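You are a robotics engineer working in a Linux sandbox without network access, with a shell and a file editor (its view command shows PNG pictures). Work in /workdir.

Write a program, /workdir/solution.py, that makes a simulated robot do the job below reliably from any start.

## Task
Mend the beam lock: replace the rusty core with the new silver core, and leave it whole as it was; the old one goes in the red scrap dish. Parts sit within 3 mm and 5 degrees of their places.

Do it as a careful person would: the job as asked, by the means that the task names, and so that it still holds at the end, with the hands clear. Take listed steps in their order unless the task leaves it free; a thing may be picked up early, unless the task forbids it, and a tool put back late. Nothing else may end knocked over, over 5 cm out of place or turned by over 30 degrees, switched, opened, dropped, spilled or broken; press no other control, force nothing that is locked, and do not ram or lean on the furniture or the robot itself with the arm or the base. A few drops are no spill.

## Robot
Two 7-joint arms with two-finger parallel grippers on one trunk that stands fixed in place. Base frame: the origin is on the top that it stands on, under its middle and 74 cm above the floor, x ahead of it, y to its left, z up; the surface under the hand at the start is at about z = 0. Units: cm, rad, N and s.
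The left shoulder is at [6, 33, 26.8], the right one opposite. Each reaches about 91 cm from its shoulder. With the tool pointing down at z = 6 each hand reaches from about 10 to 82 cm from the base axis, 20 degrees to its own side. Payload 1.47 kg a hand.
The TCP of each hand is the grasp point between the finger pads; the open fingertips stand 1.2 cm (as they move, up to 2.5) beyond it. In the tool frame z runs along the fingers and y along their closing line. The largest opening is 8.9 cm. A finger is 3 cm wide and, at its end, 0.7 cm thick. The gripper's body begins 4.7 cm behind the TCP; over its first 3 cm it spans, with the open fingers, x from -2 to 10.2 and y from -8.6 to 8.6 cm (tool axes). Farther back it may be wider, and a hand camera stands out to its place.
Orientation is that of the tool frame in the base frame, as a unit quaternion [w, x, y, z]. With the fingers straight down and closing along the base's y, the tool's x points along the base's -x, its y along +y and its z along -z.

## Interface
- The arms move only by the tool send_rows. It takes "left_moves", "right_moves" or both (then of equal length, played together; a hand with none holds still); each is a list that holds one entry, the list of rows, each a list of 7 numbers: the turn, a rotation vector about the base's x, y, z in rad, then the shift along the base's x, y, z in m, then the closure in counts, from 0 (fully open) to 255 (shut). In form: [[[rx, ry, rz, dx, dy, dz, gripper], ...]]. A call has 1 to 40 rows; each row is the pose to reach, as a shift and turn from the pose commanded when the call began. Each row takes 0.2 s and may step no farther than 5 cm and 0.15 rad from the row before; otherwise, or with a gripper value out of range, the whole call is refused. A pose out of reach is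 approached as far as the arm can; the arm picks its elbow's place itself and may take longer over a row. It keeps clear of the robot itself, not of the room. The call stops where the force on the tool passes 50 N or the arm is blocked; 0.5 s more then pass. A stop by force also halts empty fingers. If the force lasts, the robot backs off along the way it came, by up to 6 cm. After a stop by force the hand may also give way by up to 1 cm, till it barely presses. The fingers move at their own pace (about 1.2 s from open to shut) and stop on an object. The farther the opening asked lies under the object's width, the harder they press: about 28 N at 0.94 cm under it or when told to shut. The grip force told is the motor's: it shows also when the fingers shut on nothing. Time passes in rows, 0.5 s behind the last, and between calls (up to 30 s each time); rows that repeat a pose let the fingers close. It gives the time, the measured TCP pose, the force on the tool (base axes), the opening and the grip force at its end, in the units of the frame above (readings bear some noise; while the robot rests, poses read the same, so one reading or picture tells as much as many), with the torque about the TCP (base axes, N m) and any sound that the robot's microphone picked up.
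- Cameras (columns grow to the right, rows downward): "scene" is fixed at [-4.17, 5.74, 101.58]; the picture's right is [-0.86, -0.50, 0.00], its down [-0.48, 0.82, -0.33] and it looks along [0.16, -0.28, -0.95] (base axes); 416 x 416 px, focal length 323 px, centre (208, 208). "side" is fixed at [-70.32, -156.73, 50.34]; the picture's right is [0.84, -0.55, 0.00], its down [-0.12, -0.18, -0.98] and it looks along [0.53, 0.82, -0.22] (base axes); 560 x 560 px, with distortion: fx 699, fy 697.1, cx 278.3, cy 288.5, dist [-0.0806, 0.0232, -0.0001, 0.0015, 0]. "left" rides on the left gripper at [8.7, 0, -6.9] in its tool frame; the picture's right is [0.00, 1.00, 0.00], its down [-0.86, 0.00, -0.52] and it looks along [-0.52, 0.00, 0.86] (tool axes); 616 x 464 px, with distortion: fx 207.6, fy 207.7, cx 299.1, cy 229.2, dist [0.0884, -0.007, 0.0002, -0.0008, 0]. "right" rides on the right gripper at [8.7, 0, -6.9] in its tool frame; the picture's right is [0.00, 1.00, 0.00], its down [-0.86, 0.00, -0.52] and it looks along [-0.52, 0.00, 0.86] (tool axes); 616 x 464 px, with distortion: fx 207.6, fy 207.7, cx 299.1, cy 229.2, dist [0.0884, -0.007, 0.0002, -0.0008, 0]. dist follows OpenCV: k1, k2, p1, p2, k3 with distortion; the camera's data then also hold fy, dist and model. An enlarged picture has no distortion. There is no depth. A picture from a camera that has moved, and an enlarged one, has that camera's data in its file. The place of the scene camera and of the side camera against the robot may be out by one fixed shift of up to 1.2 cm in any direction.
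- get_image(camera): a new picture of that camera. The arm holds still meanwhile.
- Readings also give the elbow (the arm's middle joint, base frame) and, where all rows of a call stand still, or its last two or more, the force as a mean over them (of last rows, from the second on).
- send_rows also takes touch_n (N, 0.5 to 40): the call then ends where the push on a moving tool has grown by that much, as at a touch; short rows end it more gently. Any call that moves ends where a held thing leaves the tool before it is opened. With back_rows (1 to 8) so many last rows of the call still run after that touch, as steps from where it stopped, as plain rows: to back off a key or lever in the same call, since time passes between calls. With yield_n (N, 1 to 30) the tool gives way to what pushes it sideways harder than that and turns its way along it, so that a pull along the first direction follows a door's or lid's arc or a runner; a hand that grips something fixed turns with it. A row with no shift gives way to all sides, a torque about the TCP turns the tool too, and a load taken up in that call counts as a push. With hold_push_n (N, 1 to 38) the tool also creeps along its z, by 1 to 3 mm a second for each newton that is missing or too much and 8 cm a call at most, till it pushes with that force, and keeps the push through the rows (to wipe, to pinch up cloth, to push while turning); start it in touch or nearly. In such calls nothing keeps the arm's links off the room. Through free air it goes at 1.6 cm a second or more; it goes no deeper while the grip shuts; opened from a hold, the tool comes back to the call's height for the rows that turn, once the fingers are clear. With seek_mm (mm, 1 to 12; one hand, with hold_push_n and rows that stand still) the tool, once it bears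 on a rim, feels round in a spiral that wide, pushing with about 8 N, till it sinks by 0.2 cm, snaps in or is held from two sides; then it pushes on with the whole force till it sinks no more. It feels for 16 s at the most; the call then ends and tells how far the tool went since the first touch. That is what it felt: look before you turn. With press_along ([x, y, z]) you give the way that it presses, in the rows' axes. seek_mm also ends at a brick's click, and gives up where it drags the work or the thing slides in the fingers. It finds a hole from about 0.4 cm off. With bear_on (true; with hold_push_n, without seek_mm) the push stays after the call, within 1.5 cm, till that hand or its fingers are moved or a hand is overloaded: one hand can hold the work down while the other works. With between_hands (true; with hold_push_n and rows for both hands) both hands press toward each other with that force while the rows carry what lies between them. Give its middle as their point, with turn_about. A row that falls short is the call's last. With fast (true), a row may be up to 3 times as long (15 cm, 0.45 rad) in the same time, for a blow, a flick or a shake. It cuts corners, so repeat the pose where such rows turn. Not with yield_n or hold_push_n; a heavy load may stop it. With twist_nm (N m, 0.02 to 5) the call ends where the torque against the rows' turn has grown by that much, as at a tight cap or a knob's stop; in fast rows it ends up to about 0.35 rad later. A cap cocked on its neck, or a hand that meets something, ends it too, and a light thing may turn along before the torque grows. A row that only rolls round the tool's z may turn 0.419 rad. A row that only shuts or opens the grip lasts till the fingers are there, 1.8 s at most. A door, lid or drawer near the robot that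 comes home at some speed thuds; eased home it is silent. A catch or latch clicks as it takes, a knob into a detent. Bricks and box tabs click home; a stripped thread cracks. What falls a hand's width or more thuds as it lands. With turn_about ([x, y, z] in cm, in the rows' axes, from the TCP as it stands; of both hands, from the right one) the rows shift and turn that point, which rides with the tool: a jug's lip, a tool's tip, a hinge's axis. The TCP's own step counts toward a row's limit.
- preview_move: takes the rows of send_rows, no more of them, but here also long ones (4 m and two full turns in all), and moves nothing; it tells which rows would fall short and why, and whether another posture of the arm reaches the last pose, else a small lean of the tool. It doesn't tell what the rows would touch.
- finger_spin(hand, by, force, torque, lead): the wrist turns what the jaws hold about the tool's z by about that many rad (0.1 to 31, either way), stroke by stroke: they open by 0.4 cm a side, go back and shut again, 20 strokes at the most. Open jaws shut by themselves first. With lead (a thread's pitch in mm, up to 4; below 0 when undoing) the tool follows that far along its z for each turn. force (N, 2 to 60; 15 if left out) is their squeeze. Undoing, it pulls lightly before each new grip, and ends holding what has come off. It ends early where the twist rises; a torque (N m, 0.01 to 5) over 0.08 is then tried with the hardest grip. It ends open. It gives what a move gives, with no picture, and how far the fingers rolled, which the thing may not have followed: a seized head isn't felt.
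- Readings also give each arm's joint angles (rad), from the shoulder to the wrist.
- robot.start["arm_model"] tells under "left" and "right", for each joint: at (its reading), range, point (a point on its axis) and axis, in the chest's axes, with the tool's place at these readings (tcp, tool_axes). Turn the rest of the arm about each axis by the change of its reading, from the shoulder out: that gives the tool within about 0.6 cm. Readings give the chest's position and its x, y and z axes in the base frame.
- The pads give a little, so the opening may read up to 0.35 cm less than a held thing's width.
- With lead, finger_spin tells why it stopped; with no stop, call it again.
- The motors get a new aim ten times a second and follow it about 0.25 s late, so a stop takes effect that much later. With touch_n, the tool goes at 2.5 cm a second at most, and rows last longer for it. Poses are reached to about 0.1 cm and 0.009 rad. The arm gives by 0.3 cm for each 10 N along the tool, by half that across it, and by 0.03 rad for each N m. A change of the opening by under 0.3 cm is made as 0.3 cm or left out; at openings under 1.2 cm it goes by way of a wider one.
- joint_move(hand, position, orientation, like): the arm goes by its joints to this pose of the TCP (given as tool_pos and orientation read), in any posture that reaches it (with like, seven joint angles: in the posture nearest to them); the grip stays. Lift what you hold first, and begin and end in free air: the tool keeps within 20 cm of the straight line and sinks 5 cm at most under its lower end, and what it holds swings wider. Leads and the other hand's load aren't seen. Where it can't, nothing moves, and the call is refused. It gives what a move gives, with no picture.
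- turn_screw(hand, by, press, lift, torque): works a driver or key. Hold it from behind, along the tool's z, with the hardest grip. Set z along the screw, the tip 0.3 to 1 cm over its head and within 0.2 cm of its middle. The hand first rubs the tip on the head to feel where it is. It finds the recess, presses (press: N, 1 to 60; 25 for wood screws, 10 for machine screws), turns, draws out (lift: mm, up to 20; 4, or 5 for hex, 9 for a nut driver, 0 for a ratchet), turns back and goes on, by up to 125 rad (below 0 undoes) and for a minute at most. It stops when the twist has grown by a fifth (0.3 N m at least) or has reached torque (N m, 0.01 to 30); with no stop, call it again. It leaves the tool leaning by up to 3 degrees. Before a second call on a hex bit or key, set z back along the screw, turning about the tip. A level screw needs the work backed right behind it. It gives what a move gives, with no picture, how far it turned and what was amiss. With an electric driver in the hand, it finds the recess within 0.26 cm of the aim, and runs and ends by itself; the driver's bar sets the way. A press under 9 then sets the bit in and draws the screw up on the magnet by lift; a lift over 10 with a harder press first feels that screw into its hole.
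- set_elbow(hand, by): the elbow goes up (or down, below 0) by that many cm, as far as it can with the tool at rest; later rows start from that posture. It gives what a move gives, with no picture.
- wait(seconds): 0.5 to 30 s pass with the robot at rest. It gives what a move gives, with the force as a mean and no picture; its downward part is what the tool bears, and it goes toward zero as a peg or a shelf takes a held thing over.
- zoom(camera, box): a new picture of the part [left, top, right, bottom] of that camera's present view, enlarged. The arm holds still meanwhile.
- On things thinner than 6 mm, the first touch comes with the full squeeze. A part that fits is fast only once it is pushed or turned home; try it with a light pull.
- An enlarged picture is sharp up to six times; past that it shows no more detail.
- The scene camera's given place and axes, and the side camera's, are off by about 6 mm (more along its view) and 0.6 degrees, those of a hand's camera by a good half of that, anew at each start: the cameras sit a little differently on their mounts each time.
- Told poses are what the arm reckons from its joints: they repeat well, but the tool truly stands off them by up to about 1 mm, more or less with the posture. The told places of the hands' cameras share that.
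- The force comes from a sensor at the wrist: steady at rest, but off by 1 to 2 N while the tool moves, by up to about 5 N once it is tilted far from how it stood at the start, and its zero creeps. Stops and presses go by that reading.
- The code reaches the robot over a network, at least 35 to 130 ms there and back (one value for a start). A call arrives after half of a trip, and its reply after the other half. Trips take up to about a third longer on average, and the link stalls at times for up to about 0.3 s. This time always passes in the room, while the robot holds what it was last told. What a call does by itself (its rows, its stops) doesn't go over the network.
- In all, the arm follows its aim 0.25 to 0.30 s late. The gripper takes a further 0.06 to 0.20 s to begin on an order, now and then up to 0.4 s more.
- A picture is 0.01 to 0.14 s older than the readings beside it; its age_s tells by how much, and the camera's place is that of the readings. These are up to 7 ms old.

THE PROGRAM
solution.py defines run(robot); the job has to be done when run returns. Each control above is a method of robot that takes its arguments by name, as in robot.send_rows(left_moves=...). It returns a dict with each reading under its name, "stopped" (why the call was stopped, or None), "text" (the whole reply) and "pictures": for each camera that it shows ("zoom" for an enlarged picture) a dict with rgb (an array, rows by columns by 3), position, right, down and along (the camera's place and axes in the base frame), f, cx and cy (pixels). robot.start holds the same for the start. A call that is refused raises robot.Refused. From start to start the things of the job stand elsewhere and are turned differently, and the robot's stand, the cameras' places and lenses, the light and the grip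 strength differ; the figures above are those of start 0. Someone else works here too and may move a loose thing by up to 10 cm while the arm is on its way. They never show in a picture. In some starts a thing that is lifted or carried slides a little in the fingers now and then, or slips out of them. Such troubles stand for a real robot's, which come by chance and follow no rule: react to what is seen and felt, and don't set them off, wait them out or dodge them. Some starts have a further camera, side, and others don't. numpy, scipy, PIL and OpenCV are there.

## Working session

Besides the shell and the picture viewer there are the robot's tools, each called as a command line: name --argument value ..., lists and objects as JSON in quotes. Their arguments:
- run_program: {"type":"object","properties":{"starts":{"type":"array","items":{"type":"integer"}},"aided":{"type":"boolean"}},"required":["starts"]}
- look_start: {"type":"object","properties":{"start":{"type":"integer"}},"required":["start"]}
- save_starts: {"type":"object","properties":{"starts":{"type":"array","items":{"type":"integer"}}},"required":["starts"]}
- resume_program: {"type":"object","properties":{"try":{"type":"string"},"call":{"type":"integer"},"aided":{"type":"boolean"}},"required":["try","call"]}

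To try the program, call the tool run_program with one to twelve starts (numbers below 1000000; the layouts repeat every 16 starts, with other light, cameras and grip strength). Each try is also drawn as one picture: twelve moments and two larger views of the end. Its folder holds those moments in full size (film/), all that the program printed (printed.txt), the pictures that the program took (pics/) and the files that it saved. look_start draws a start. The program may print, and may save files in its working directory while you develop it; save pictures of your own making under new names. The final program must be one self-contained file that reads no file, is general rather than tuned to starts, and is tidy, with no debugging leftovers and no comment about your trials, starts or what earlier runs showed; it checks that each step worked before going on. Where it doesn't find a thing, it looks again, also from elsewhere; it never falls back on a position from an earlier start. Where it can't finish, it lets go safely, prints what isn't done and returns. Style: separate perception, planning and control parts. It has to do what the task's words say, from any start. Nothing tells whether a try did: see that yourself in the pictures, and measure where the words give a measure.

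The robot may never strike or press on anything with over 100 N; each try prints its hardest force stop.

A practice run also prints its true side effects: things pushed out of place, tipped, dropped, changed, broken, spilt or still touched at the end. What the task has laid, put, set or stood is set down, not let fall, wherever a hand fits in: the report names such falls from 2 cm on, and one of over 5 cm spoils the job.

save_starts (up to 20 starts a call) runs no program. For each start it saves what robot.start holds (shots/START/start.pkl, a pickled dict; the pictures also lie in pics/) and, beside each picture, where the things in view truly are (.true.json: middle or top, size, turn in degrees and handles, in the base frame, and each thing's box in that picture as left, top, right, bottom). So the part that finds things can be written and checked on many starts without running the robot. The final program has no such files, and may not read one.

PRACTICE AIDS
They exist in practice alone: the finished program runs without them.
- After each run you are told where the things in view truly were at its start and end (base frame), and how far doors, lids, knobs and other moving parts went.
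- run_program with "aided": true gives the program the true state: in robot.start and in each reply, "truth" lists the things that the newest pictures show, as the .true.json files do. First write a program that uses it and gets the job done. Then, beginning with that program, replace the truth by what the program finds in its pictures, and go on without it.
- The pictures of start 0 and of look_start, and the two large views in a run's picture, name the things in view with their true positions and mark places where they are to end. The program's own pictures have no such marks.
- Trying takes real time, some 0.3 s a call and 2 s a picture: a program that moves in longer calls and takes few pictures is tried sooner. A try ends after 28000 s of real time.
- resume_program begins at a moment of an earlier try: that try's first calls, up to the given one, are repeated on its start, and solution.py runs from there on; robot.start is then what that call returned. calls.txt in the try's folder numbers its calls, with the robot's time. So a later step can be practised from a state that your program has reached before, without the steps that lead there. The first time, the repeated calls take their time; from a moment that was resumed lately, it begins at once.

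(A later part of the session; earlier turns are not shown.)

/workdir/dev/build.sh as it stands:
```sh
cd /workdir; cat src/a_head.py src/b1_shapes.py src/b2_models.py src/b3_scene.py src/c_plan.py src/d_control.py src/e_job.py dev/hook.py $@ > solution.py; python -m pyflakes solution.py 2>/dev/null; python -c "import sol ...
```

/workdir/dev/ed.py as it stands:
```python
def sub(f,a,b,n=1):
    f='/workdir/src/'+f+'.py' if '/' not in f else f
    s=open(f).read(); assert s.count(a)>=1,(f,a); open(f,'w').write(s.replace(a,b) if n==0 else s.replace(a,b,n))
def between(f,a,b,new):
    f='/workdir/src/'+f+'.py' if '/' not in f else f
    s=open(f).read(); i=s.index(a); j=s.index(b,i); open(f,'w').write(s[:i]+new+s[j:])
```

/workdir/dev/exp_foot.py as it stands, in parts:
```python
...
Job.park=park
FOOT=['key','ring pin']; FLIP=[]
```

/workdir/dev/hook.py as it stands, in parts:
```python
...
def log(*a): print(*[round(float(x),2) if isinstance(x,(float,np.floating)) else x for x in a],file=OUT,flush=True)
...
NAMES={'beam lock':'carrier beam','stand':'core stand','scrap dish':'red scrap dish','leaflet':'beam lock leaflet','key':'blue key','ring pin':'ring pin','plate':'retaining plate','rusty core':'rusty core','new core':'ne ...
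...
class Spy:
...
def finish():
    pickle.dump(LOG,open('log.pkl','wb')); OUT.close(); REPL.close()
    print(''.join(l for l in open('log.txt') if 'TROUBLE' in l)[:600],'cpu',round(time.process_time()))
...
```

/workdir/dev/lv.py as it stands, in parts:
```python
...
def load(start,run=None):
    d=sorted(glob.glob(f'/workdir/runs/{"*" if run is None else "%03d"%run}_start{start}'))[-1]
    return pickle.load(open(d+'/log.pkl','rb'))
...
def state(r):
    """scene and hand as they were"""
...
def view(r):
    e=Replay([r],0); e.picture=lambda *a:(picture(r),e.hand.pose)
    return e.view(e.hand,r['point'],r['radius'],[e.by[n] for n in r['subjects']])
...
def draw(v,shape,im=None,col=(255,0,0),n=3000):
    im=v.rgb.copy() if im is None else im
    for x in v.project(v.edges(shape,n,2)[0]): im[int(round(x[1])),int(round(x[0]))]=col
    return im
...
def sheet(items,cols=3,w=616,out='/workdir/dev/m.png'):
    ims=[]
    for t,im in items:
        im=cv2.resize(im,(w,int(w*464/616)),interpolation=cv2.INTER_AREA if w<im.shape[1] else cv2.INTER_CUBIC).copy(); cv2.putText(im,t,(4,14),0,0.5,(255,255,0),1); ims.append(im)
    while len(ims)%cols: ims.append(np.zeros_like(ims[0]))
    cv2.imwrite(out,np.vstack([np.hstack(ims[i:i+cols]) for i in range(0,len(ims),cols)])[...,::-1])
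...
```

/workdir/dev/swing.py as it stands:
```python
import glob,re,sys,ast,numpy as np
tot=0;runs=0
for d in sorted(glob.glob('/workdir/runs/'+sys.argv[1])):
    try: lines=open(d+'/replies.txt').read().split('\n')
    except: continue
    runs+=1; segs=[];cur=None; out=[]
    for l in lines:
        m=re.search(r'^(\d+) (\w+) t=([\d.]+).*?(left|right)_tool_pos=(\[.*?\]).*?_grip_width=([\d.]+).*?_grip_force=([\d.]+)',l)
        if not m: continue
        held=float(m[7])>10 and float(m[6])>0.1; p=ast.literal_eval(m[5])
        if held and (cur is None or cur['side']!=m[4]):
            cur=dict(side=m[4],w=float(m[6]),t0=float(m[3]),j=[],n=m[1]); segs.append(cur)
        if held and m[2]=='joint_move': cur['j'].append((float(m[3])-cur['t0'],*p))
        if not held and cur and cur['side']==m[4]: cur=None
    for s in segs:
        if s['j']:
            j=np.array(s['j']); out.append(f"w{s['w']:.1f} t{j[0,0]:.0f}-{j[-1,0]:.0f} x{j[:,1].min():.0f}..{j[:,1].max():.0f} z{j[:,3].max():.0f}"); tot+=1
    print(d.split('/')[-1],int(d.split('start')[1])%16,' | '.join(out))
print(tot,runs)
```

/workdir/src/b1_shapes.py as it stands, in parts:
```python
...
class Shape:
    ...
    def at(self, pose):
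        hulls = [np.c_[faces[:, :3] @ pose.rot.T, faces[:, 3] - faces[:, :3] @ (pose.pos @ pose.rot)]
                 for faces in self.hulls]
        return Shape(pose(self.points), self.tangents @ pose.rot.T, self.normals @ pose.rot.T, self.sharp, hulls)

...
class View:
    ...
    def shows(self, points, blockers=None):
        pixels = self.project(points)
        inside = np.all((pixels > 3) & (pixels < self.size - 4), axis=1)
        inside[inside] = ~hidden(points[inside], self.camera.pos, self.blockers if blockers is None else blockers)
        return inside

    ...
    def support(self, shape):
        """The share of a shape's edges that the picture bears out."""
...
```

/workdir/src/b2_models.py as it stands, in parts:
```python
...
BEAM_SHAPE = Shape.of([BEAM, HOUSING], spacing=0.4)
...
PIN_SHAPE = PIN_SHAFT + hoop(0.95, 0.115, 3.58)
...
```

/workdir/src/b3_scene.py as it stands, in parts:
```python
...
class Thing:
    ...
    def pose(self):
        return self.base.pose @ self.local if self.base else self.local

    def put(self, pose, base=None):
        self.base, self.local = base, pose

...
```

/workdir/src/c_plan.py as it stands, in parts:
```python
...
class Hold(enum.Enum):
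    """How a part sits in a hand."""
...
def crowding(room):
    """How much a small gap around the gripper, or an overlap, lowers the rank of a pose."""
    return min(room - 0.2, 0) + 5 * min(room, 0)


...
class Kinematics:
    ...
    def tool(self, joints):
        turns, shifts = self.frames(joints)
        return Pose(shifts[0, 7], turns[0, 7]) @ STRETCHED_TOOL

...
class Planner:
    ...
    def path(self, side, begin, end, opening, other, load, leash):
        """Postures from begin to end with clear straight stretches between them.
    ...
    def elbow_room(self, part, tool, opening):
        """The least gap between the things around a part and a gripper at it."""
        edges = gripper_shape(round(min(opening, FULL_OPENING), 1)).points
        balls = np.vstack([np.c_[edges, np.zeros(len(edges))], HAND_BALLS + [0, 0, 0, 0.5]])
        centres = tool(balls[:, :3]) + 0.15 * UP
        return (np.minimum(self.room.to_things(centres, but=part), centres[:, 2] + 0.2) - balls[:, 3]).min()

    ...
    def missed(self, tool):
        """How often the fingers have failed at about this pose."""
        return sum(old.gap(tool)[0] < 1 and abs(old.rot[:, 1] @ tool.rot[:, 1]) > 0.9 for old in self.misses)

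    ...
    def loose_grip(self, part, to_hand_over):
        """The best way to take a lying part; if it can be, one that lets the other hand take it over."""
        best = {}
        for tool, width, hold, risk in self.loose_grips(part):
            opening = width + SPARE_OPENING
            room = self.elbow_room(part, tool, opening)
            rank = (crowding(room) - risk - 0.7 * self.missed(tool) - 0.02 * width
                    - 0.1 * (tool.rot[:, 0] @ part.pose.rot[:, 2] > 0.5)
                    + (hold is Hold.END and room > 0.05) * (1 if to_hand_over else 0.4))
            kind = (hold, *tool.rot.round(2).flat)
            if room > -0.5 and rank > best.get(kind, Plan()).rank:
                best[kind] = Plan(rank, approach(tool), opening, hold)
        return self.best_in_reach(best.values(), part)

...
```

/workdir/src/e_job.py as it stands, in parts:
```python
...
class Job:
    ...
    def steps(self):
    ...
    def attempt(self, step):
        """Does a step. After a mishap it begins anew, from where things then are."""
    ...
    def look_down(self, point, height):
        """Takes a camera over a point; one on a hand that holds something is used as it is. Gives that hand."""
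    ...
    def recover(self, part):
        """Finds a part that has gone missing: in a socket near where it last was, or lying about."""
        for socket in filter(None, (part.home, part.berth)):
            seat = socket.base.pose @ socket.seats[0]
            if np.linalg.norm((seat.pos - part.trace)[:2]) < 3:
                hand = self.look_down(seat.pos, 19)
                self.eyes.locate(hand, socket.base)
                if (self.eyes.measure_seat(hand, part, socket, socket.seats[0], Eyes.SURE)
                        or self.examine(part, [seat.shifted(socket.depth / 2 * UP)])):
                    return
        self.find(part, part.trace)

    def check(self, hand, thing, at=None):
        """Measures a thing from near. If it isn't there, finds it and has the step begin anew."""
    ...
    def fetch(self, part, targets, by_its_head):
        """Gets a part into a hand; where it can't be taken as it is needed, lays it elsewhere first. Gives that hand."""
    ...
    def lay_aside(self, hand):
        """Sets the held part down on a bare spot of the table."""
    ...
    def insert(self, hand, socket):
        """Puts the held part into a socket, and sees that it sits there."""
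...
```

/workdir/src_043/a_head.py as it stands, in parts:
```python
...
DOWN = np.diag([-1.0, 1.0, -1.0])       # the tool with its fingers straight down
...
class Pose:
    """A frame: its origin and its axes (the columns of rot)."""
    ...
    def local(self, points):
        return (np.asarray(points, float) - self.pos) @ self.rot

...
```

```bash
cd /workdir; for s in 6 9; do echo == $s; grep "FOOT\|^AT\|pick\|TROUBLE\|shoved\|width\|both\|STOP.*left the\|resolve.*\(pin\|key\)" runs/045_start$s/log.txt | awk '!(/resolve/ && ++n%2==0)' | head -70 | cut -c1-130; done; python dev/swing.py '045*'
```

```text
== 6
   width 0.59
NOFOOT
   width 0.23
   STOP 131 send_rows stopped in row 5 (left hand): the held thing left the tool; the commanded pose is now the measured one
  TROUBLE the ring pin left the fingers
   width 0.23
NOFOOT
   width 3.39
   width 1.48
  pick left -0.71 [ 0.97 -0.23] skew -0.91 lean -1.0 4.38 Hold.BODY
   width 3.39
  pick left 0.91 [-0.96 -1.19] skew 0.0 lean -1.0 2.22 Hold.END
   width 1.25
  both [-0.1 -0.1  0.5] [0.3 0.3 0.5]
  TROUBLE the plate is not where it was
   width 3.39
   STOP 432 send_rows stopped in row 2 (right hand): the held thing left the tool; the commanded pose is now the measured one
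   width 0.23
   width 0.59
== 9
   width 0.59
NOFOOT
   width 0.23
FOOT ring pin -17.65 1
AT [-18.04   6.73   0.36] [-18.04   6.79   0.3 ] [-0.99 -0.01 -0.14]
   width 3.4
   width 1.48
  pick left 0.88 [1.52 0.15] skew -0.0 lean -1.0 2.22 Hold.END
   width 1.24
  both [-0.1  0.   0.1] [-0.8 -0.8  0. ]
   width 3.4
  pick left -0.84 [1.02 0.78] skew -0.91 lean -1.0 4.78 Hold.BODY
  TROUBLE the ring pin is not where it was
  pick left -1.27 [1.32 1.71] skew -0.7 lean -1.0 3.21 Hold.BODY
   width 2.12
   STOP 432 send_rows stopped in row 4 (left hand): the held thing left the tool; the commanded pose is now the measured one
  TROUBLE the ring pin left the fingers
  pick left -1.27 [0.4  1.83] skew -0.55 lean -1.0 3.12 Hold.BODY
   width 0.79
   STOP 458 send_rows stopped in row 4 (left hand): the held thing left the tool; the commanded pose is now the measured one
  TROUBLE the ring pin left the fingers
   [82] resolve l ring pin 0.25 err [ -3.52 -41.24   1.61] yaw -145.9 tilt 120.9/97
   [84] resolve l ring pin 0.23 err [ -2.9  -53.68   2.66] yaw -111.8 tilt 85.4/97
  TROUBLE the ring pin isn't seen
   [112] resolve l ring pin 0.27 err [1.15 0.94 0.06] yaw -109.0 tilt 95.9/97
   [116] resolve l ring pin 0.3 err [-1.25  1.21 -0.21] yaw 82.9 tilt 86.4/97
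   [150] resolve r ring pin 0.33 err [  3.74 -53.82   3.37] yaw 46.9 tilt 170.2/97
  TROUBLE the ring pin isn't seen
   [179] resolve l ring pin 0.26 err [ -2.64 -41.15   2.75] yaw -102.8 tilt 108.1/97
   [181] resolve l ring pin 0.21 err [  3.81 -41.81   0.83] yaw 107.8 tilt 129.7/97
   [195] resolve l ring pin 0.23 err [ -4.93 -51.96   1.05] yaw -8.1 tilt 57.7/97
   [197] resolve l ring pin 0.41 err [  0.76 -46.29   1.35] yaw 153.2 tilt 44.1/97
  TROUBLE the ring pin isn't seen
   [233] resolve l ring pin 0.27 err [ -2.23 -41.23   2.96] yaw -89.4 tilt 90.3/97
  TROUBLE the ring pin isn't seen
   [255] resolve r ring pin 0 
   [268] resolve l ring pin 0.16 err [ 2.08 -1.02  5.11] yaw -173.1 tilt 100.6/97
  TROUBLE the ring pin isn't seen
   [336] resolve l ring pin 0.26 err [ -2.29 -41.16   2.81] yaw -90.5 tilt 91.3/97
  TROUBLE the ring pin isn't seen
   [367] resolve l ring pin 0 
   [373] resolve l ring pin 0.61 err [ 0.08 -0.04 -0.09] yaw 178.8 tilt 94.6/97
  pick left -2.29 [0.42 2.07] skew -0.55 lean -1.0 3.1 Hold.BODY
  TROUBLE the ring pin is not where it was
  pick left -1.49 [ 1.5  -0.04] skew -0.97 lean -1.0 5.54 Hold.BODY
   width 2.84
  pick left 0.89 [-0.61  1.82] skew 0.0 lean -1.0 1.22 Hold.END
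   width 0.2
  both [0.6 1.2 3.3] [0.1 0.4 0.8]
   width 0.59
045_start6 6 w0.6 t6-15 x13..26 z22 | w0.2 t8-19 x24..31 z18 | w1.5 t7-13 x18..23 z18 | w0.6 t8-23 x13..26 z19
045_start9 9 w0.6 t6-19 x16..28 z21 | w0.2 t6-21 x21..33 z25 | w3.4 t6-9 x20..36 z19 | w1.2 t5-17 x23..34 z23 | w2.8 t6-16 x21..26 z13
9 2
```

```bash
cd /workdir; sed -n '/pick left -0.84/,/\[84\]/p' runs/045_start9/log.txt | grep -v "by joints\|jm None" | cut -c1-150 | head -50; cd dev; python lv.py 9: 63 65 66 68n 69n 112n 113n 116n 373
```

```text
  pick left -0.84 [1.02 0.78] skew -0.91 lean -1.0 4.78 Hold.BODY
   STOP 409 send_rows stopped in row 12 (left hand): the force on the tool changed by as much as was asked; the commanded pose now lies on the row's l
   closing [ 0.09 -0.04 -0.04] stopped in row 12 (left hand): the force on the tool changed by as much as was asked; the commanded pose now lies on th
   grasp 0.0 0.12 4.54
   [48] locate l ring pin 0.48 err [-0.01 -0.08 -0.11] yaw -175.0 tilt 97.4/97
  TROUBLE the ring pin is not where it was
   [50] discover 0.86  l ring pin 0.84 err [-0.04 -0.08 -0.06] yaw -179.4 tilt 97.8/97
   [50] discover 0.77  l ring pin 0.84 err [-0.05 -0.08 -0.06] yaw -179.4 tilt 97.7/97
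   [50] discover 0.62  l ring pin 0.55 err [-0.7   0.33 -0.11] yaw 145.5 tilt 99.6/97
   [51] locate l ring pin 0.74 err [-0.09 -0.08 -0.09] yaw -179.8 tilt 97.5/97
  pick left -1.27 [1.32 1.71] skew -0.7 lean -1.0 3.21 Hold.BODY
   STOP 429 send_rows stopped in row 12 (left hand): the force on the tool changed by as much as was asked; the commanded pose now lies on the row's l
   closing [-0.1   0.04 -0.04] stopped in row 12 (left hand): the force on the tool changed by as much as was asked; the commanded pose now lies on th
   width 2.12
   STOP 432 send_rows stopped in row 4 (left hand): the held thing left the tool; the commanded pose is now the measured one
   rows stopped in row 4 (left hand): the held thing left the tool; the commanded pose is now the measured one []
  TROUBLE the ring pin left the fingers
   [53] discover 0.85  l ring pin 0.81 err [-0.04  0.02 -0.08] yaw -179.6 tilt 99.1/97
   [53] discover 0.62  l ring pin 0.83 err [-0.04  0.02 -0.08] yaw -179.5 tilt 99.4/97
   [54] locate l ring pin 0.75 err [-0.   -0.06 -0.13] yaw 179.4 tilt 97.7/97
  pick left -1.27 [0.4  1.83] skew -0.55 lean -1.0 3.12 Hold.BODY
   STOP 455 send_rows stopped in row 12 (left hand): the force on the tool changed by as much as was asked; the commanded pose now lies on the row's l
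   closing [-0.02 -0.05  0.08] stopped in row 12 (left hand): the force on the tool changed by as much as was asked; the commanded pose now lies on th
   width 0.79
   STOP 458 send_rows stopped in row 4 (left hand): the held thing left the tool; the commanded pose is now the measured one
   rows stopped in row 4 (left hand): the held thing left the tool; the commanded pose is now the measured one []
  TROUBLE the ring pin left the fingers
   [58] discover 0.63  l ring pin 0.36 err [-0.03  2.39 -0.06] yaw -5.5 tilt 84.3/97
   [77] discover 0.72  r ring pin 0.36 err [  0.18 -46.97   0.4 ] yaw 151.0 tilt 99.3/97
   [77] discover 0.67  r ring pin 0.28 err [  0.23 -44.7    0.24] yaw 14.6 tilt 102.1/97
   [77] discover 0.71  r ring pin 0.33 err [  0.25 -46.85   0.34] yaw 147.8 tilt 81.9/97
   [77] discover 0.67  r ring pin 0.31 err [  0.13 -44.83   0.3 ] yaw 4.3 tilt 86.1/97
   [77] discover 0.65  r ring pin 0.32 err [  0.22 -44.66   0.28] yaw 17.7 tilt 84.4/97
   [78] discover 0.58 lean r ring pin 0.41 err [ -4.16 -53.45   0.36] yaw -80.4 tilt 96.5/97
   [78] discover 0.53 lean r ring pin 0.43 err [ -4.67 -53.87   0.25] yaw -109.9 tilt 98.8/97
   [79] discover 0.52 lean r ring pin 0.32 err [  1.51 -54.33   0.34] yaw 95.7 tilt 97.0/97
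   [78] discover 0.53 lean r ring pin 0.35 err [ -4.42 -53.67   0.26] yaw -123.2 tilt 98.4/97
   [80] discover 0.52 lean r ring pin 0.33 err [ -5.09 -43.52   0.28] yaw -12.6 tilt 99.6/97
   [81] discover 0.51 lean r ring pin 0.42 err [ -3.3  -41.38   0.28] yaw -92.8 tilt 99.1/97
   [78] discover 0.58 lean r ring pin 0.36 err [ -4.21 -53.73   0.62] yaw -135.3 tilt 65.3/97
   [78] discover 0.56 lean r ring pin 0.37 err [ -3.94 -53.07   0.59] yaw -100.7 tilt 66.7/97
   [78] discover 0.51 lean r ring pin 0.38 err [ -4.67 -53.9    0.58] yaw -156.4 tilt 63.7/97
   [78] discover 0.57 lean r ring pin 0.43 err [ -5.17 -52.64   1.05] yaw -24.7 tilt 129.6/97
   [80] discover 0.55 lean r ring pin 0.46 err [ -4.21 -42.37   0.98] yaw -159.2 tilt 133.3/97
   [78] discover 0.54 lean r ring pin 0.42 err [ -4.97 -53.24   1.11] yaw -105.4 tilt 126.6/97
   [82] resolve l ring pin 0.25 err [ -3.52 -41.24   1.61] yaw -145.9 tilt 120.9/97
   [83] resolve l ring pin 0.25 err [ -3.52 -41.24   1.61] yaw -145.9 tilt 120.9/97
   [84] resolve l ring pin 0.23 err [ -2.9  -53.68   2.66] yaw -111.8 tilt 85.4/97
```

View /workdir/dev/m.png

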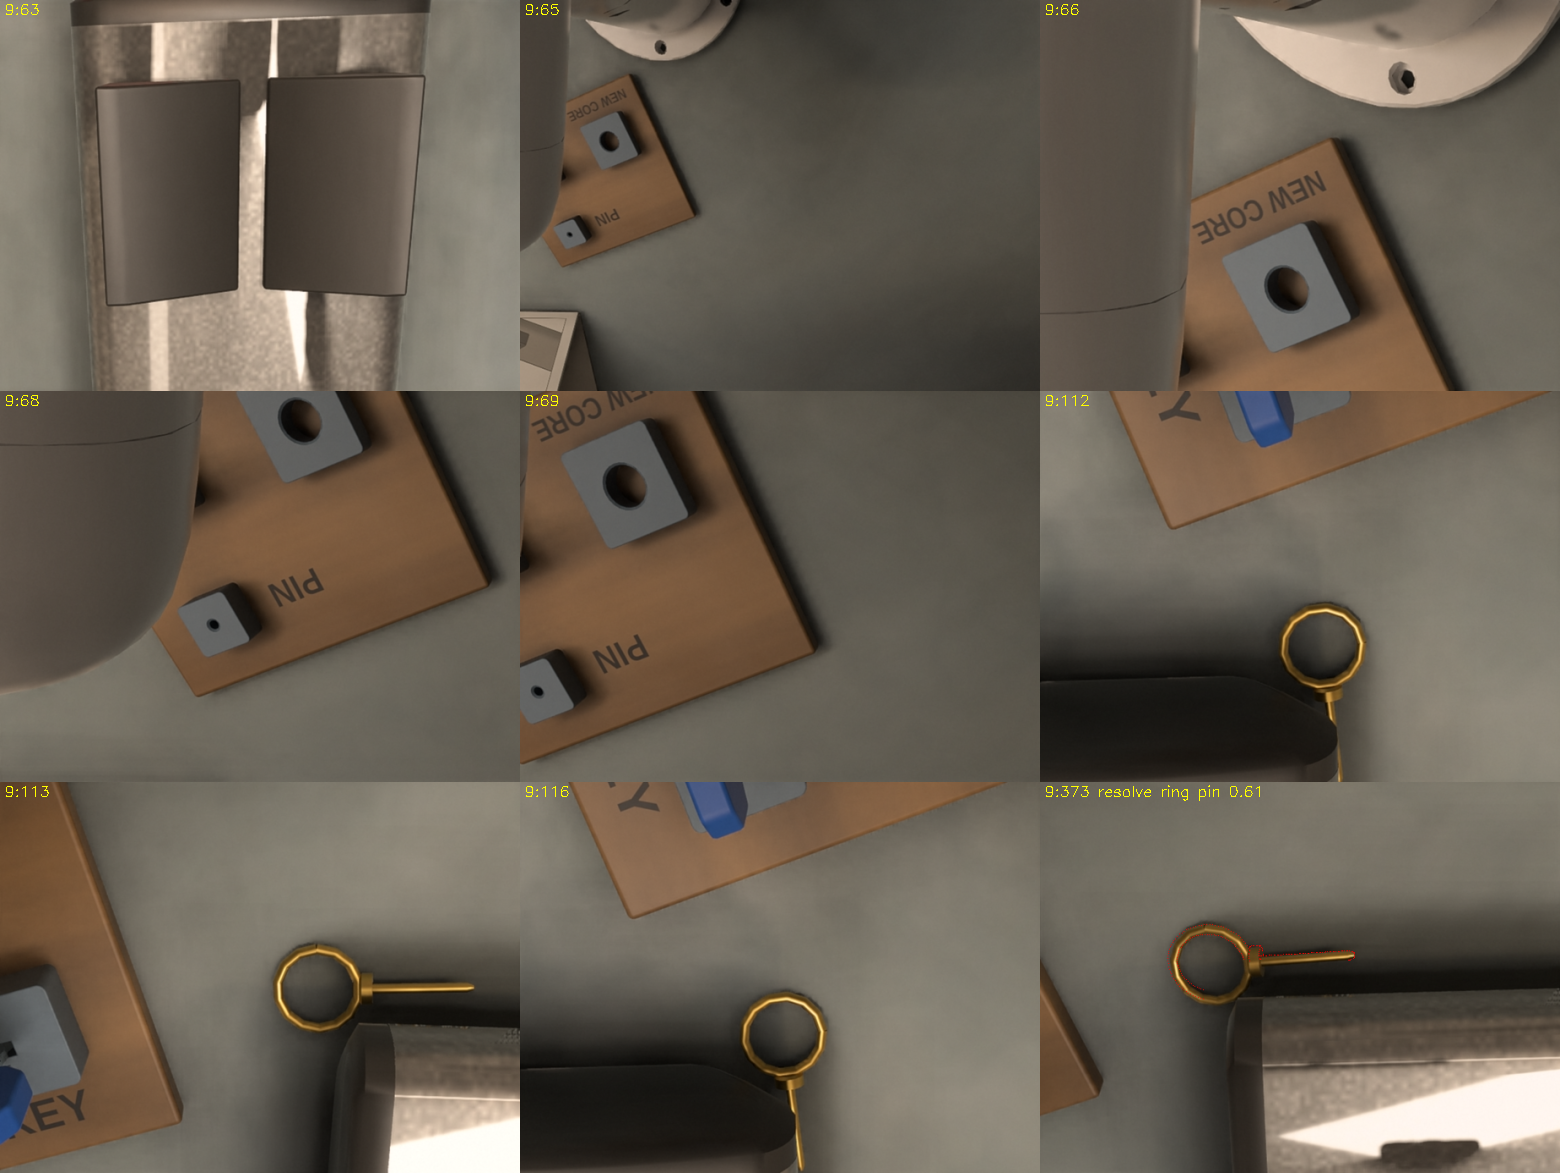

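```bash
cd /workdir/dev; cat > /tmp/d1.py <<'EOF'
import sys; sys.path.insert(0,'/workdir/dev')
from lv import *
L=load(9)
for i in (46,48,50,51,53,54,56,57,58,112,113,373):
    r=L[i]; sc,h,by=state(r); t=r['truth']; b=t['carrier beam']
    print(i,r['subjects'],round(r['radius'],1),'beam true',np.round(b['centre'][:2],2),b['yaw'],'model',sc.lock.pose.pos[:2],round(np.degrees(sc.lock.pose.yaw),1),'pin',sc.lock.pose.local(t['ring pin']['centre']),'cam',sc.lock.pose.local(r['camera'][0]))
n=[n for n in L[373]['notes']][0]; P=Pose(*n['pose']); items=[]
for i in (112,113,57):
    v=view(L[i]); pts=P(PIN_SHAPE.points[::5]); print(i,v.shows(pts).mean(),v.support(PIN_SHAPE.at(P)))
    im=draw(v,PIN_SHAPE.at(P)); sc,h,by=state(L[i]); v.blockers=[]; items.append((str(i),draw(v,BEAM_SHAPE.at(sc.lock.pose),im,(0,255,0))))
sheet(items)
EOF
python /tmp/d1.py
```

```text
46 ['plate'] 6.0 beam true [16.5 -4.7] -90.0 model [16.5  -4.73] -89.8 pin [-18.1    6.78   0.37] cam [-0.27 -8.58 24.2 ]
48 ['ring pin'] 3.6 beam true [16.5 -4.7] -90.0 model [16.5  -4.73] -89.8 pin [-17.91   5.38   0.37] cam [-22.91  15.66  14.95]
50 ['ring pin'] 5.0 beam true [16.5 -4.7] -90.0 model [16.5  -4.73] -89.8 pin [-17.91   5.38   0.37] cam [-16.07  15.66  32.57]
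51 ['ring pin'] 3.6 beam true [16.5 -4.7] -90.0 model [16.5  -4.73] -89.8 pin [-17.91   5.38   0.37] cam [-24.47  14.15  15.11]
53 ['ring pin'] 5.0 beam true [16.2 -5.1] -89.0 model [16.5  -4.73] -89.8 pin [-18.81   5.08   0.37] cam [-15.83  13.69  32.59]
54 ['ring pin'] 3.6 beam true [16.2 -5.1] -89.0 model [16.5  -4.73] -89.8 pin [-18.81   5.08   0.37] cam [-28.4    9.97  15.04]
56 ['ring pin'] 5.0 beam true [16.1 -5.3] -89.0 model [16.5  -4.73] -89.8 pin [-18.71   4.48   0.37] cam [-25.59   4.65  32.54]
57 ['ring pin'] 22.2 beam true [16.1 -5.3] -89.0 model [16.5  -4.73] -89.8 pin [-18.71   4.48   0.37] cam [-24.67   3.46  41.5 ]
58 ['ring pin'] 5.0 beam true [16.1 -5.3] -89.0 model [16.5  -4.73] -89.8 pin [-18.71   4.48   0.37] cam [-24.67   3.46  41.5 ]
112 ['ring pin'] 5.4 beam true [16.1 -5.3] -89.0 model [16.5  -4.73] -89.8 pin [-18.71   4.48   0.37] cam [-30.02   3.84  23.57]
113 ['ring pin'] 5.4 beam true [16.1 -5.3] -89.0 model [16.5  -4.73] -89.8 pin [-18.71   4.48   0.37] cam [-21.83  13.1   23.54]
373 ['ring pin'] 5.4 beam true [16.1 -5.3] -89.0 model [16.5  -4.73] -89.8 pin [-18.71   4.48   0.37] cam [-17.74  14.44  24.18]
112 0.3702081051478642 0.4927086678863839
113 0.5761226725082147 0.671763542970958
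57 0.30010952902519167 0.8908441939359009
```

View /workdir/dev/m.png

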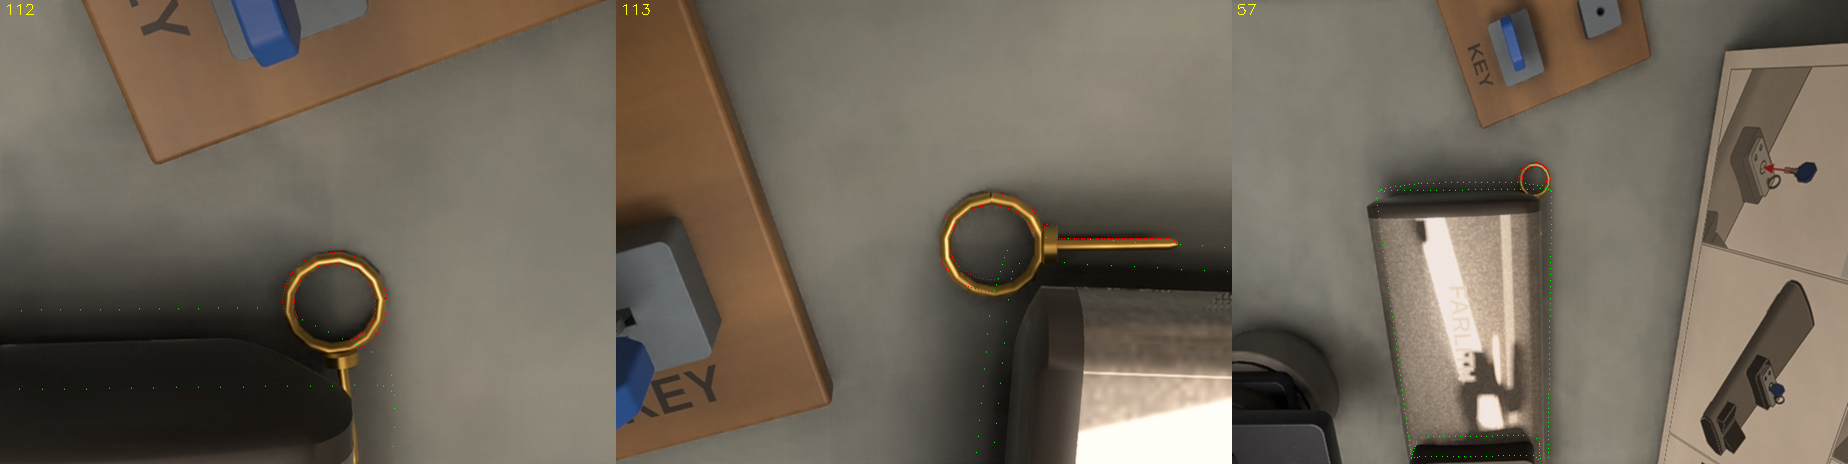

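```bash
cd /workdir; cat > /tmp/e7.py <<'EOF'
import sys; sys.path.insert(0,'/workdir/dev')
from ed import *
between('c_plan',"            room = self.elbow_room(part, tool, opening)\n            rank","            kind = (hold",'''            room = self.elbow_room(part, tool, opening)
            if room > -0.5 and width > part.thinnest + 1:       # the fingers need room all the way in
                room = min(room, *(self.elbow_room(part, tool, share * width) for share in (0.1, 0.6)))
            rank = (crowding(room) - risk - 0.7 * self.missed(tool) - 0.02 * width
                    - 0.1 * (tool.rot[:, 0] @ part.pose.rot[:, 2] > 0.5)
                    + (hold is Hold.END and room > 0.05) * (1 if to_hand_over else 0.4))
''')
sub('e_job','''or lying about."""
        for socket in''','''or lying about."""
        if self.mishaps > 1:        # the lock may have been pushed
            self.check(self.look_down(self.scene.lock.pose.pos, 19), self.scene.lock)
        for socket in''')
sub('/workdir/dev/exp_foot.py',"FOOT=['key','ring pin']; FLIP=[]","FOOT=[]; FLIP=['plate']")
EOF
python /tmp/e7.py; sh dev/build.sh dev/exp_foot.py
```

```text
(no output)
```

run_program --starts '[2]' --aided true

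```text
start 2: the program ran to its end; ended at 879 s after 646 calls; force stops 0; side effects: none; picture: runs/046_start2/film.png
truly, at the start (base frame, cm): carrier beam middle [21.2, -21.8, 4.2], turned -89.0 degrees; new silver core middle [19.9, 16.1, 0.8], turned 22.0 degrees; retaining plate middle [21.2, -21.8, 8.1], turned -89.0 degrees; ring pin middle [24.0, -21.8, 8.5], turned -89.0 degrees; blue key middle [21.2, -21.8, 8.8], turned -89.0 degrees; rusty core middle [21.2, -21.8, 6.9], turned -89.0 degrees; scrap dish top [18.3, -55.3, 0.4], turned -96.0 degrees; beam lock leaflet middle [44.5, -24.3, 13.3], turned -94.0 degrees; core stand middle [18.6, 7.4, 1.2], turned -81.0 degrees; red scrap dish middle [18.3, -55.3, 1.5], turned -96.0 degrees
truly, at the end (base frame, cm): carrier beam middle [21.2, -21.8, 4.2], turned -89.0 degrees; new silver core middle [21.2, -21.8, 6.9], turned 91.0 degrees; retaining plate middle [21.2, -21.8, 8.1], turned -90.0 degrees; ring pin middle [24.0, -21.8, 8.5], turned 92.0 degrees; blue key middle [21.2, -21.8, 8.8], turned -89.0 degrees; rusty core middle [18.4, -55.4, 2.0], turned 175.0 degrees; scrap dish top [18.3, -55.3, 0.4], turned -96.0 degrees; beam lock leaflet middle [44.5, -24.3, 13.3], turned -94.0 degrees
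The new core is in the lock, the lock is whole again, and the rusty core is in the scrap dish.
  TROUBLE the plate left the fingers
  TROUBLE the plate is not where it was
  TROUBLE the plate left the fingers
  TROUBLE the ring pin left the fingers
 cpu 106
```

```bash
cd /workdir; sed -n '/take the plate off/,/put the rusty/p' runs/046_start2/log.txt | grep -v "jm None\|letters\|STOP.*as much" | cut -c1-150 | head -70
```

```text
take the plate off
   by joints left None [ 1.06 -0.33 -0.    2.69  0.    0.78 -0.35] [ 1.22  0.39  0.1   1.72 -0.04  1.03  1.34] 0.84
   [22] locate l beam lock 0.78 err [-0.   -0.02] yaw -0.4 tilt 0.0/0
   closing [ 0.   -0.03 -0.07] None
   width 3.39
  pulled plate left [ 0.4 -0.5 -0.5] pop
  bare 0.0 23
  set down plate [ 0.01 -0.03 -0.08]
   [25] discover 0.96  l plate 0.83 err [-0.03  0.07  0.01] yaw -0.5 tilt 0.4/0
   [25] discover 0.96  l plate 0.71 err [-0.03  0.07  0.01] yaw -0.5 tilt 179.6/0
   [25] discover 0.74  l plate 0.71 err [-0.03  0.07  0.01] yaw -0.5 tilt 179.6/0
   [25] discover 0.74  l plate 0.83 err [-0.03  0.07  0.01] yaw -0.5 tilt 0.4/0
   [25] discover 0.64  l plate 0.83 err [-0.03  0.07  0.01] yaw -0.5 tilt 0.4/0
   [25] discover 0.64  l plate 0.71 err [-0.03  0.07  0.01] yaw -0.5 tilt 179.6/0
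FLIP
   [26] locate l plate 0.81 err [-0.07  0.07  0.01] yaw 179.6 tilt 179.9/0
  pick left 0.79 [3.6  0.04] skew 0.0 lean -1.0 4.4 Hold.END
   closing [-0.03 -0.01 -0.02] None
   width 3.39
   STOP 193 send_rows stopped in row 8 (left hand): the held thing left the tool; the commanded pose is now the measured one
   rows stopped in row 8 (left hand): the held thing left the tool; the commanded pose is now the measured one []
  TROUBLE the plate left the fingers
   [28] discover 0.94  l plate 0.91 err [-0.04  0.01  0.01] yaw -0.5 tilt 0.5/0
   [28] discover 0.94  l plate 0.77 err [-0.04  0.01  0.01] yaw -0.4 tilt 179.5/0
   [28] discover 0.78  l plate 0.91 err [-0.04  0.01  0.01] yaw -0.5 tilt 0.5/0
   [28] discover 0.78  l plate 0.77 err [-0.04  0.01  0.01] yaw -0.4 tilt 179.6/0
   [28] discover 0.77  l plate 0.77 err [-0.04  0.01  0.01] yaw -0.4 tilt 179.6/0
   [28] discover 0.77  l plate 0.91 err [-0.04  0.01  0.01] yaw -0.5 tilt 0.5/0
put the rusty core in the scrap dish
```

```bash
cd /workdir; cat > dev/exp_flip.py <<'EOF'

def run(robot):
    robot=Spy(robot); job=Job(robot); sc=job.scene; part=sc.plate
    try:
        for name,step in job.steps()[:4]: job.attempt(step)
        def truly(): t=TRUTH[NAMES['plate']]; return t['tilt']
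        def flip(lie):
            def step():
                if part.pose is None: job.recover(part)
                if lie and part.base is None and truly()<10 and part.upright: part.put(part.pose@Pose([0,0,0.8],DOWN))
                hand=job.fetch(part,[sc.lock.pose@part.home.seats[0]],True); log('IN HAND',truly()); job.lay_aside(hand); log('LAID',truly(),part.upright)
            job.attempt(step)
        log('FLIP'); flip(True); log('BACK'); flip(False)
    finally: finish()
EOF
sh dev/build.sh dev/exp_flip.py
```

```text
(no output)
```

run_program --starts '[3,5]' --aided true

```text
start 3: the program ran to its end; ended at 414 s after 300 calls; force stops 0; side effects: none; picture: runs/047_start3/film.png
truly, at the start (base frame, cm): carrier beam middle [23.5, -13.8, 4.2], turned -81.0 degrees; new silver core middle [26.5, 28.1, 0.9], turned -83.0 degrees; retaining plate middle [23.5, -13.8, 8.1], turned -81.0 degrees; ring pin middle [26.3, -13.4, 8.5], turned -81.0 degrees; blue key middle [23.5, -13.8, 8.8], turned -81.0 degrees; rusty core middle [23.5, -13.8, 6.9], turned -81.0 degrees; scrap dish top [17.3, -47.2, 0.4], turned -112.0 degrees; beam lock leaflet middle [43.8, -11.5, 13.3], turned -88.0 degrees; red scrap dish middle [17.3, -47.2, 1.5], turned -112.0 degrees; core stand middle [20.5, 18.2, 1.2], turned -114.0 degrees; green t-shirt middle [31.3, -74.7, 4.1], its own corners (two of the hem, then the upper outer ends) [[44.4, -74.8, 0.3], [29.7, -77.1, 0.2], [40.9, -64.2, 0.1], [39.8, -81.4, 0.1]], the middle of its top edge [18.2, -72.1, 0.8], 13% lying open
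truly, at the end (base frame, cm): carrier beam middle [23.5, -13.8, 4.2], turned -81.0 degrees; new silver core middle [26.5, 28.1, 0.9], turned -83.0 degrees; retaining plate middle [34.0, -41.8, 0.4], turned -88.0 degrees; ring pin middle [22.0, 13.9, 3.2], turned -114.0 degrees; blue key middle [17.4, 15.9, 3.5], turned -115.0 degrees; rusty core middle [23.5, -13.8, 6.9], turned -81.0 degrees; scrap dish top [17.3, -47.2, 0.4], turned -112.0 degrees; red scrap dish middle [17.3, -47.2, 1.5], turned -112.0 degrees; beam lock leaflet middle [43.8, -11.5, 13.3], turned -88.0 degrees; green t-shirt middle [31.3, -74.7, 4.1], its own corners (two of the hem, then the upper outer ends) [[44.4, -74.8, 0.3], [29.7, -77.1, 0.2], [40.9, -64.2, 0.1], [39.8, -81.4, 0.1]], the middle of its top edge [18.2, -72.1, 0.8], 13% lying open
 cpu 49

start 5: the program ran to its end; ended at 461 s after 335 calls; force stops 0; side effects: none; picture: runs/047_start5/film.png
truly, at the start (base frame, cm): carrier beam middle [20.7, 15.1, 4.2], turned -97.0 degrees; new silver core middle [24.1, 49.7, 0.8], turned 11.0 degrees; retaining plate middle [20.7, 15.1, 8.1], turned -97.0 degrees; ring pin middle [23.5, 14.7, 8.5], turned -97.0 degrees; blue key middle [20.7, 15.1, 8.8], turned -97.0 degrees; scrap dish top [21.5, -17.4, 0.4], turned -59.0 degrees; beam lock leaflet middle [44.9, 20.6, 13.3], turned -91.0 degrees; core stand middle [17.6, 49.3, 1.2], turned -95.0 degrees; red scrap dish middle [21.5, -17.4, 1.5], turned -59.0 degrees
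truly, at the end (base frame, cm): carrier beam middle [20.7, 15.1, 4.2], turned -97.0 degrees; new silver core middle [24.1, 49.7, 0.8], turned 11.0 degrees; retaining plate middle [35.9, -14.9, 0.4], turned 86.0 degrees; ring pin middle [20.3, 45.8, 3.2], turned -95.0 degrees; blue key middle [15.3, 46.0, 3.5], turned -94.0 degrees; rusty core middle [20.7, 15.1, 6.9], turned -97.0 degrees; scrap dish top [21.5, -17.4, 0.4], turned -59.0 degrees; red scrap dish middle [21.5, -17.4, 1.5], turned -59.0 degrees; green t-shirt middle [31.3, -44.7, 4.1], its own corners (two of the hem, then the upper outer ends) [[44.4, -44.8, 0.3], [29.7, -47.1, 0.2], [40.9, -34.2, 0.1], [39.8, -51.4, 0.1]], the middle of its top edge [18.2, -42.1, 0.8], 13% lying open; beam lock leaflet middle [44.9, 20.6, 13.3], turned -91.0 degrees
 cpu 51
```

```bash
cd /workdir; for s in 3 5; do sed -n '/^FLIP/,$p' runs/047_start$s/log.txt | grep "FLIP\|BACK\|HAND\|LAID\|offer\|hold\|both\|pick\|TROUBLE\|set down" | cut -c1-120; done;  python dev/swing.py '04[67]*'
```

```text
FLIP
  pick left 0.79 [-3.55 -0.56] skew 0.0 lean -1.0 4.4 Hold.END
   [29] offer r plate 0.86 err [-0.02 -0.11  0.02] yaw 180.0 tilt 90.6/90
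  both [-1.1  4.4 -2.6] [ 1.2 -1.9  0.6]
   [30] hold r plate 0.73 err [-0.06 -0.12  0.08] yaw -179.6 tilt 90.4/90
IN HAND 90
  set down plate [-0.01  0.05  0.07]
LAID 180 False
BACK
  pick left 0.79 [-2.59  2.49] skew -0.01 lean -1.0 4.4 Hold.END
   [35] offer r plate 0.79 err [-0.04 -0.08  0.06] yaw -0.3 tilt 91.1/90
  both [-1.9  4.1 -0.7] [ 1.9 -1.5  0.8]
   [36] hold r plate 0.73 err [-0.02 -0.04  0.11] yaw 0.1 tilt 90.6/90
IN HAND 90
  set down plate [-0.02 -0.    0.08]
LAID 0 True
FLIP
  pick right 0.78 [-3.57  0.46] skew 0.0 lean -1.0 4.4 Hold.END
   [32] offer l plate 0.82 err [0.08 0.12 0.06] yaw -179.9 tilt 90.9/90
  both [-1.4  3.7 -0.8] [ 0.3 -1.6  1. ]
   [33] hold l plate 0.73 err [-0.01  0.07 -0.01] yaw -180.0 tilt 90.6/90
IN HAND 90
  set down plate [ 0.02 -0.02  0.04]
LAID 179 False
BACK
  pick left 0.79 [3.6  0.14] skew 0.0 lean -1.0 4.4 Hold.END
   [38] offer r plate 0.82 err [-0.   -0.11  0.08] yaw 0.3 tilt 91.0/90
  both [-0.6 -1.   0.1] [-0.6  2.6  0.1]
   [39] hold r plate 0.73 err [ 0.02 -0.09  0.08] yaw 0.4 tilt 90.7/90
IN HAND 90
  set down plate [-0.02 -0.01  0.09]
LAID 0 True
046_start2 2 w0.6 t6-11 x17..21 z17 | w0.2 t6-11 x22..25 z17 | w1.2 t4-14 x22..35 z17 | w1.5 t17-27 x21..34 z18 | w0.2 t16-19 x24..26 z18 | w0.6 t8-12 x19..21 z19
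047_start3 3 w0.2 t6-8 x22..25 z16 | w3.4 t6-16 x29..36 z19 | w3.4 t4-7 x30..34 z39 | w3.4 t19-24 x36..40 z39
047_start5 5 w0.6 t6-24 x14..28 z20 | w0.2 t6-19 x20..31 z18
12 3
```

```bash
cd /workdir; cp -r src src_047; sh dev/build.sh
```

```text
(no output)
```

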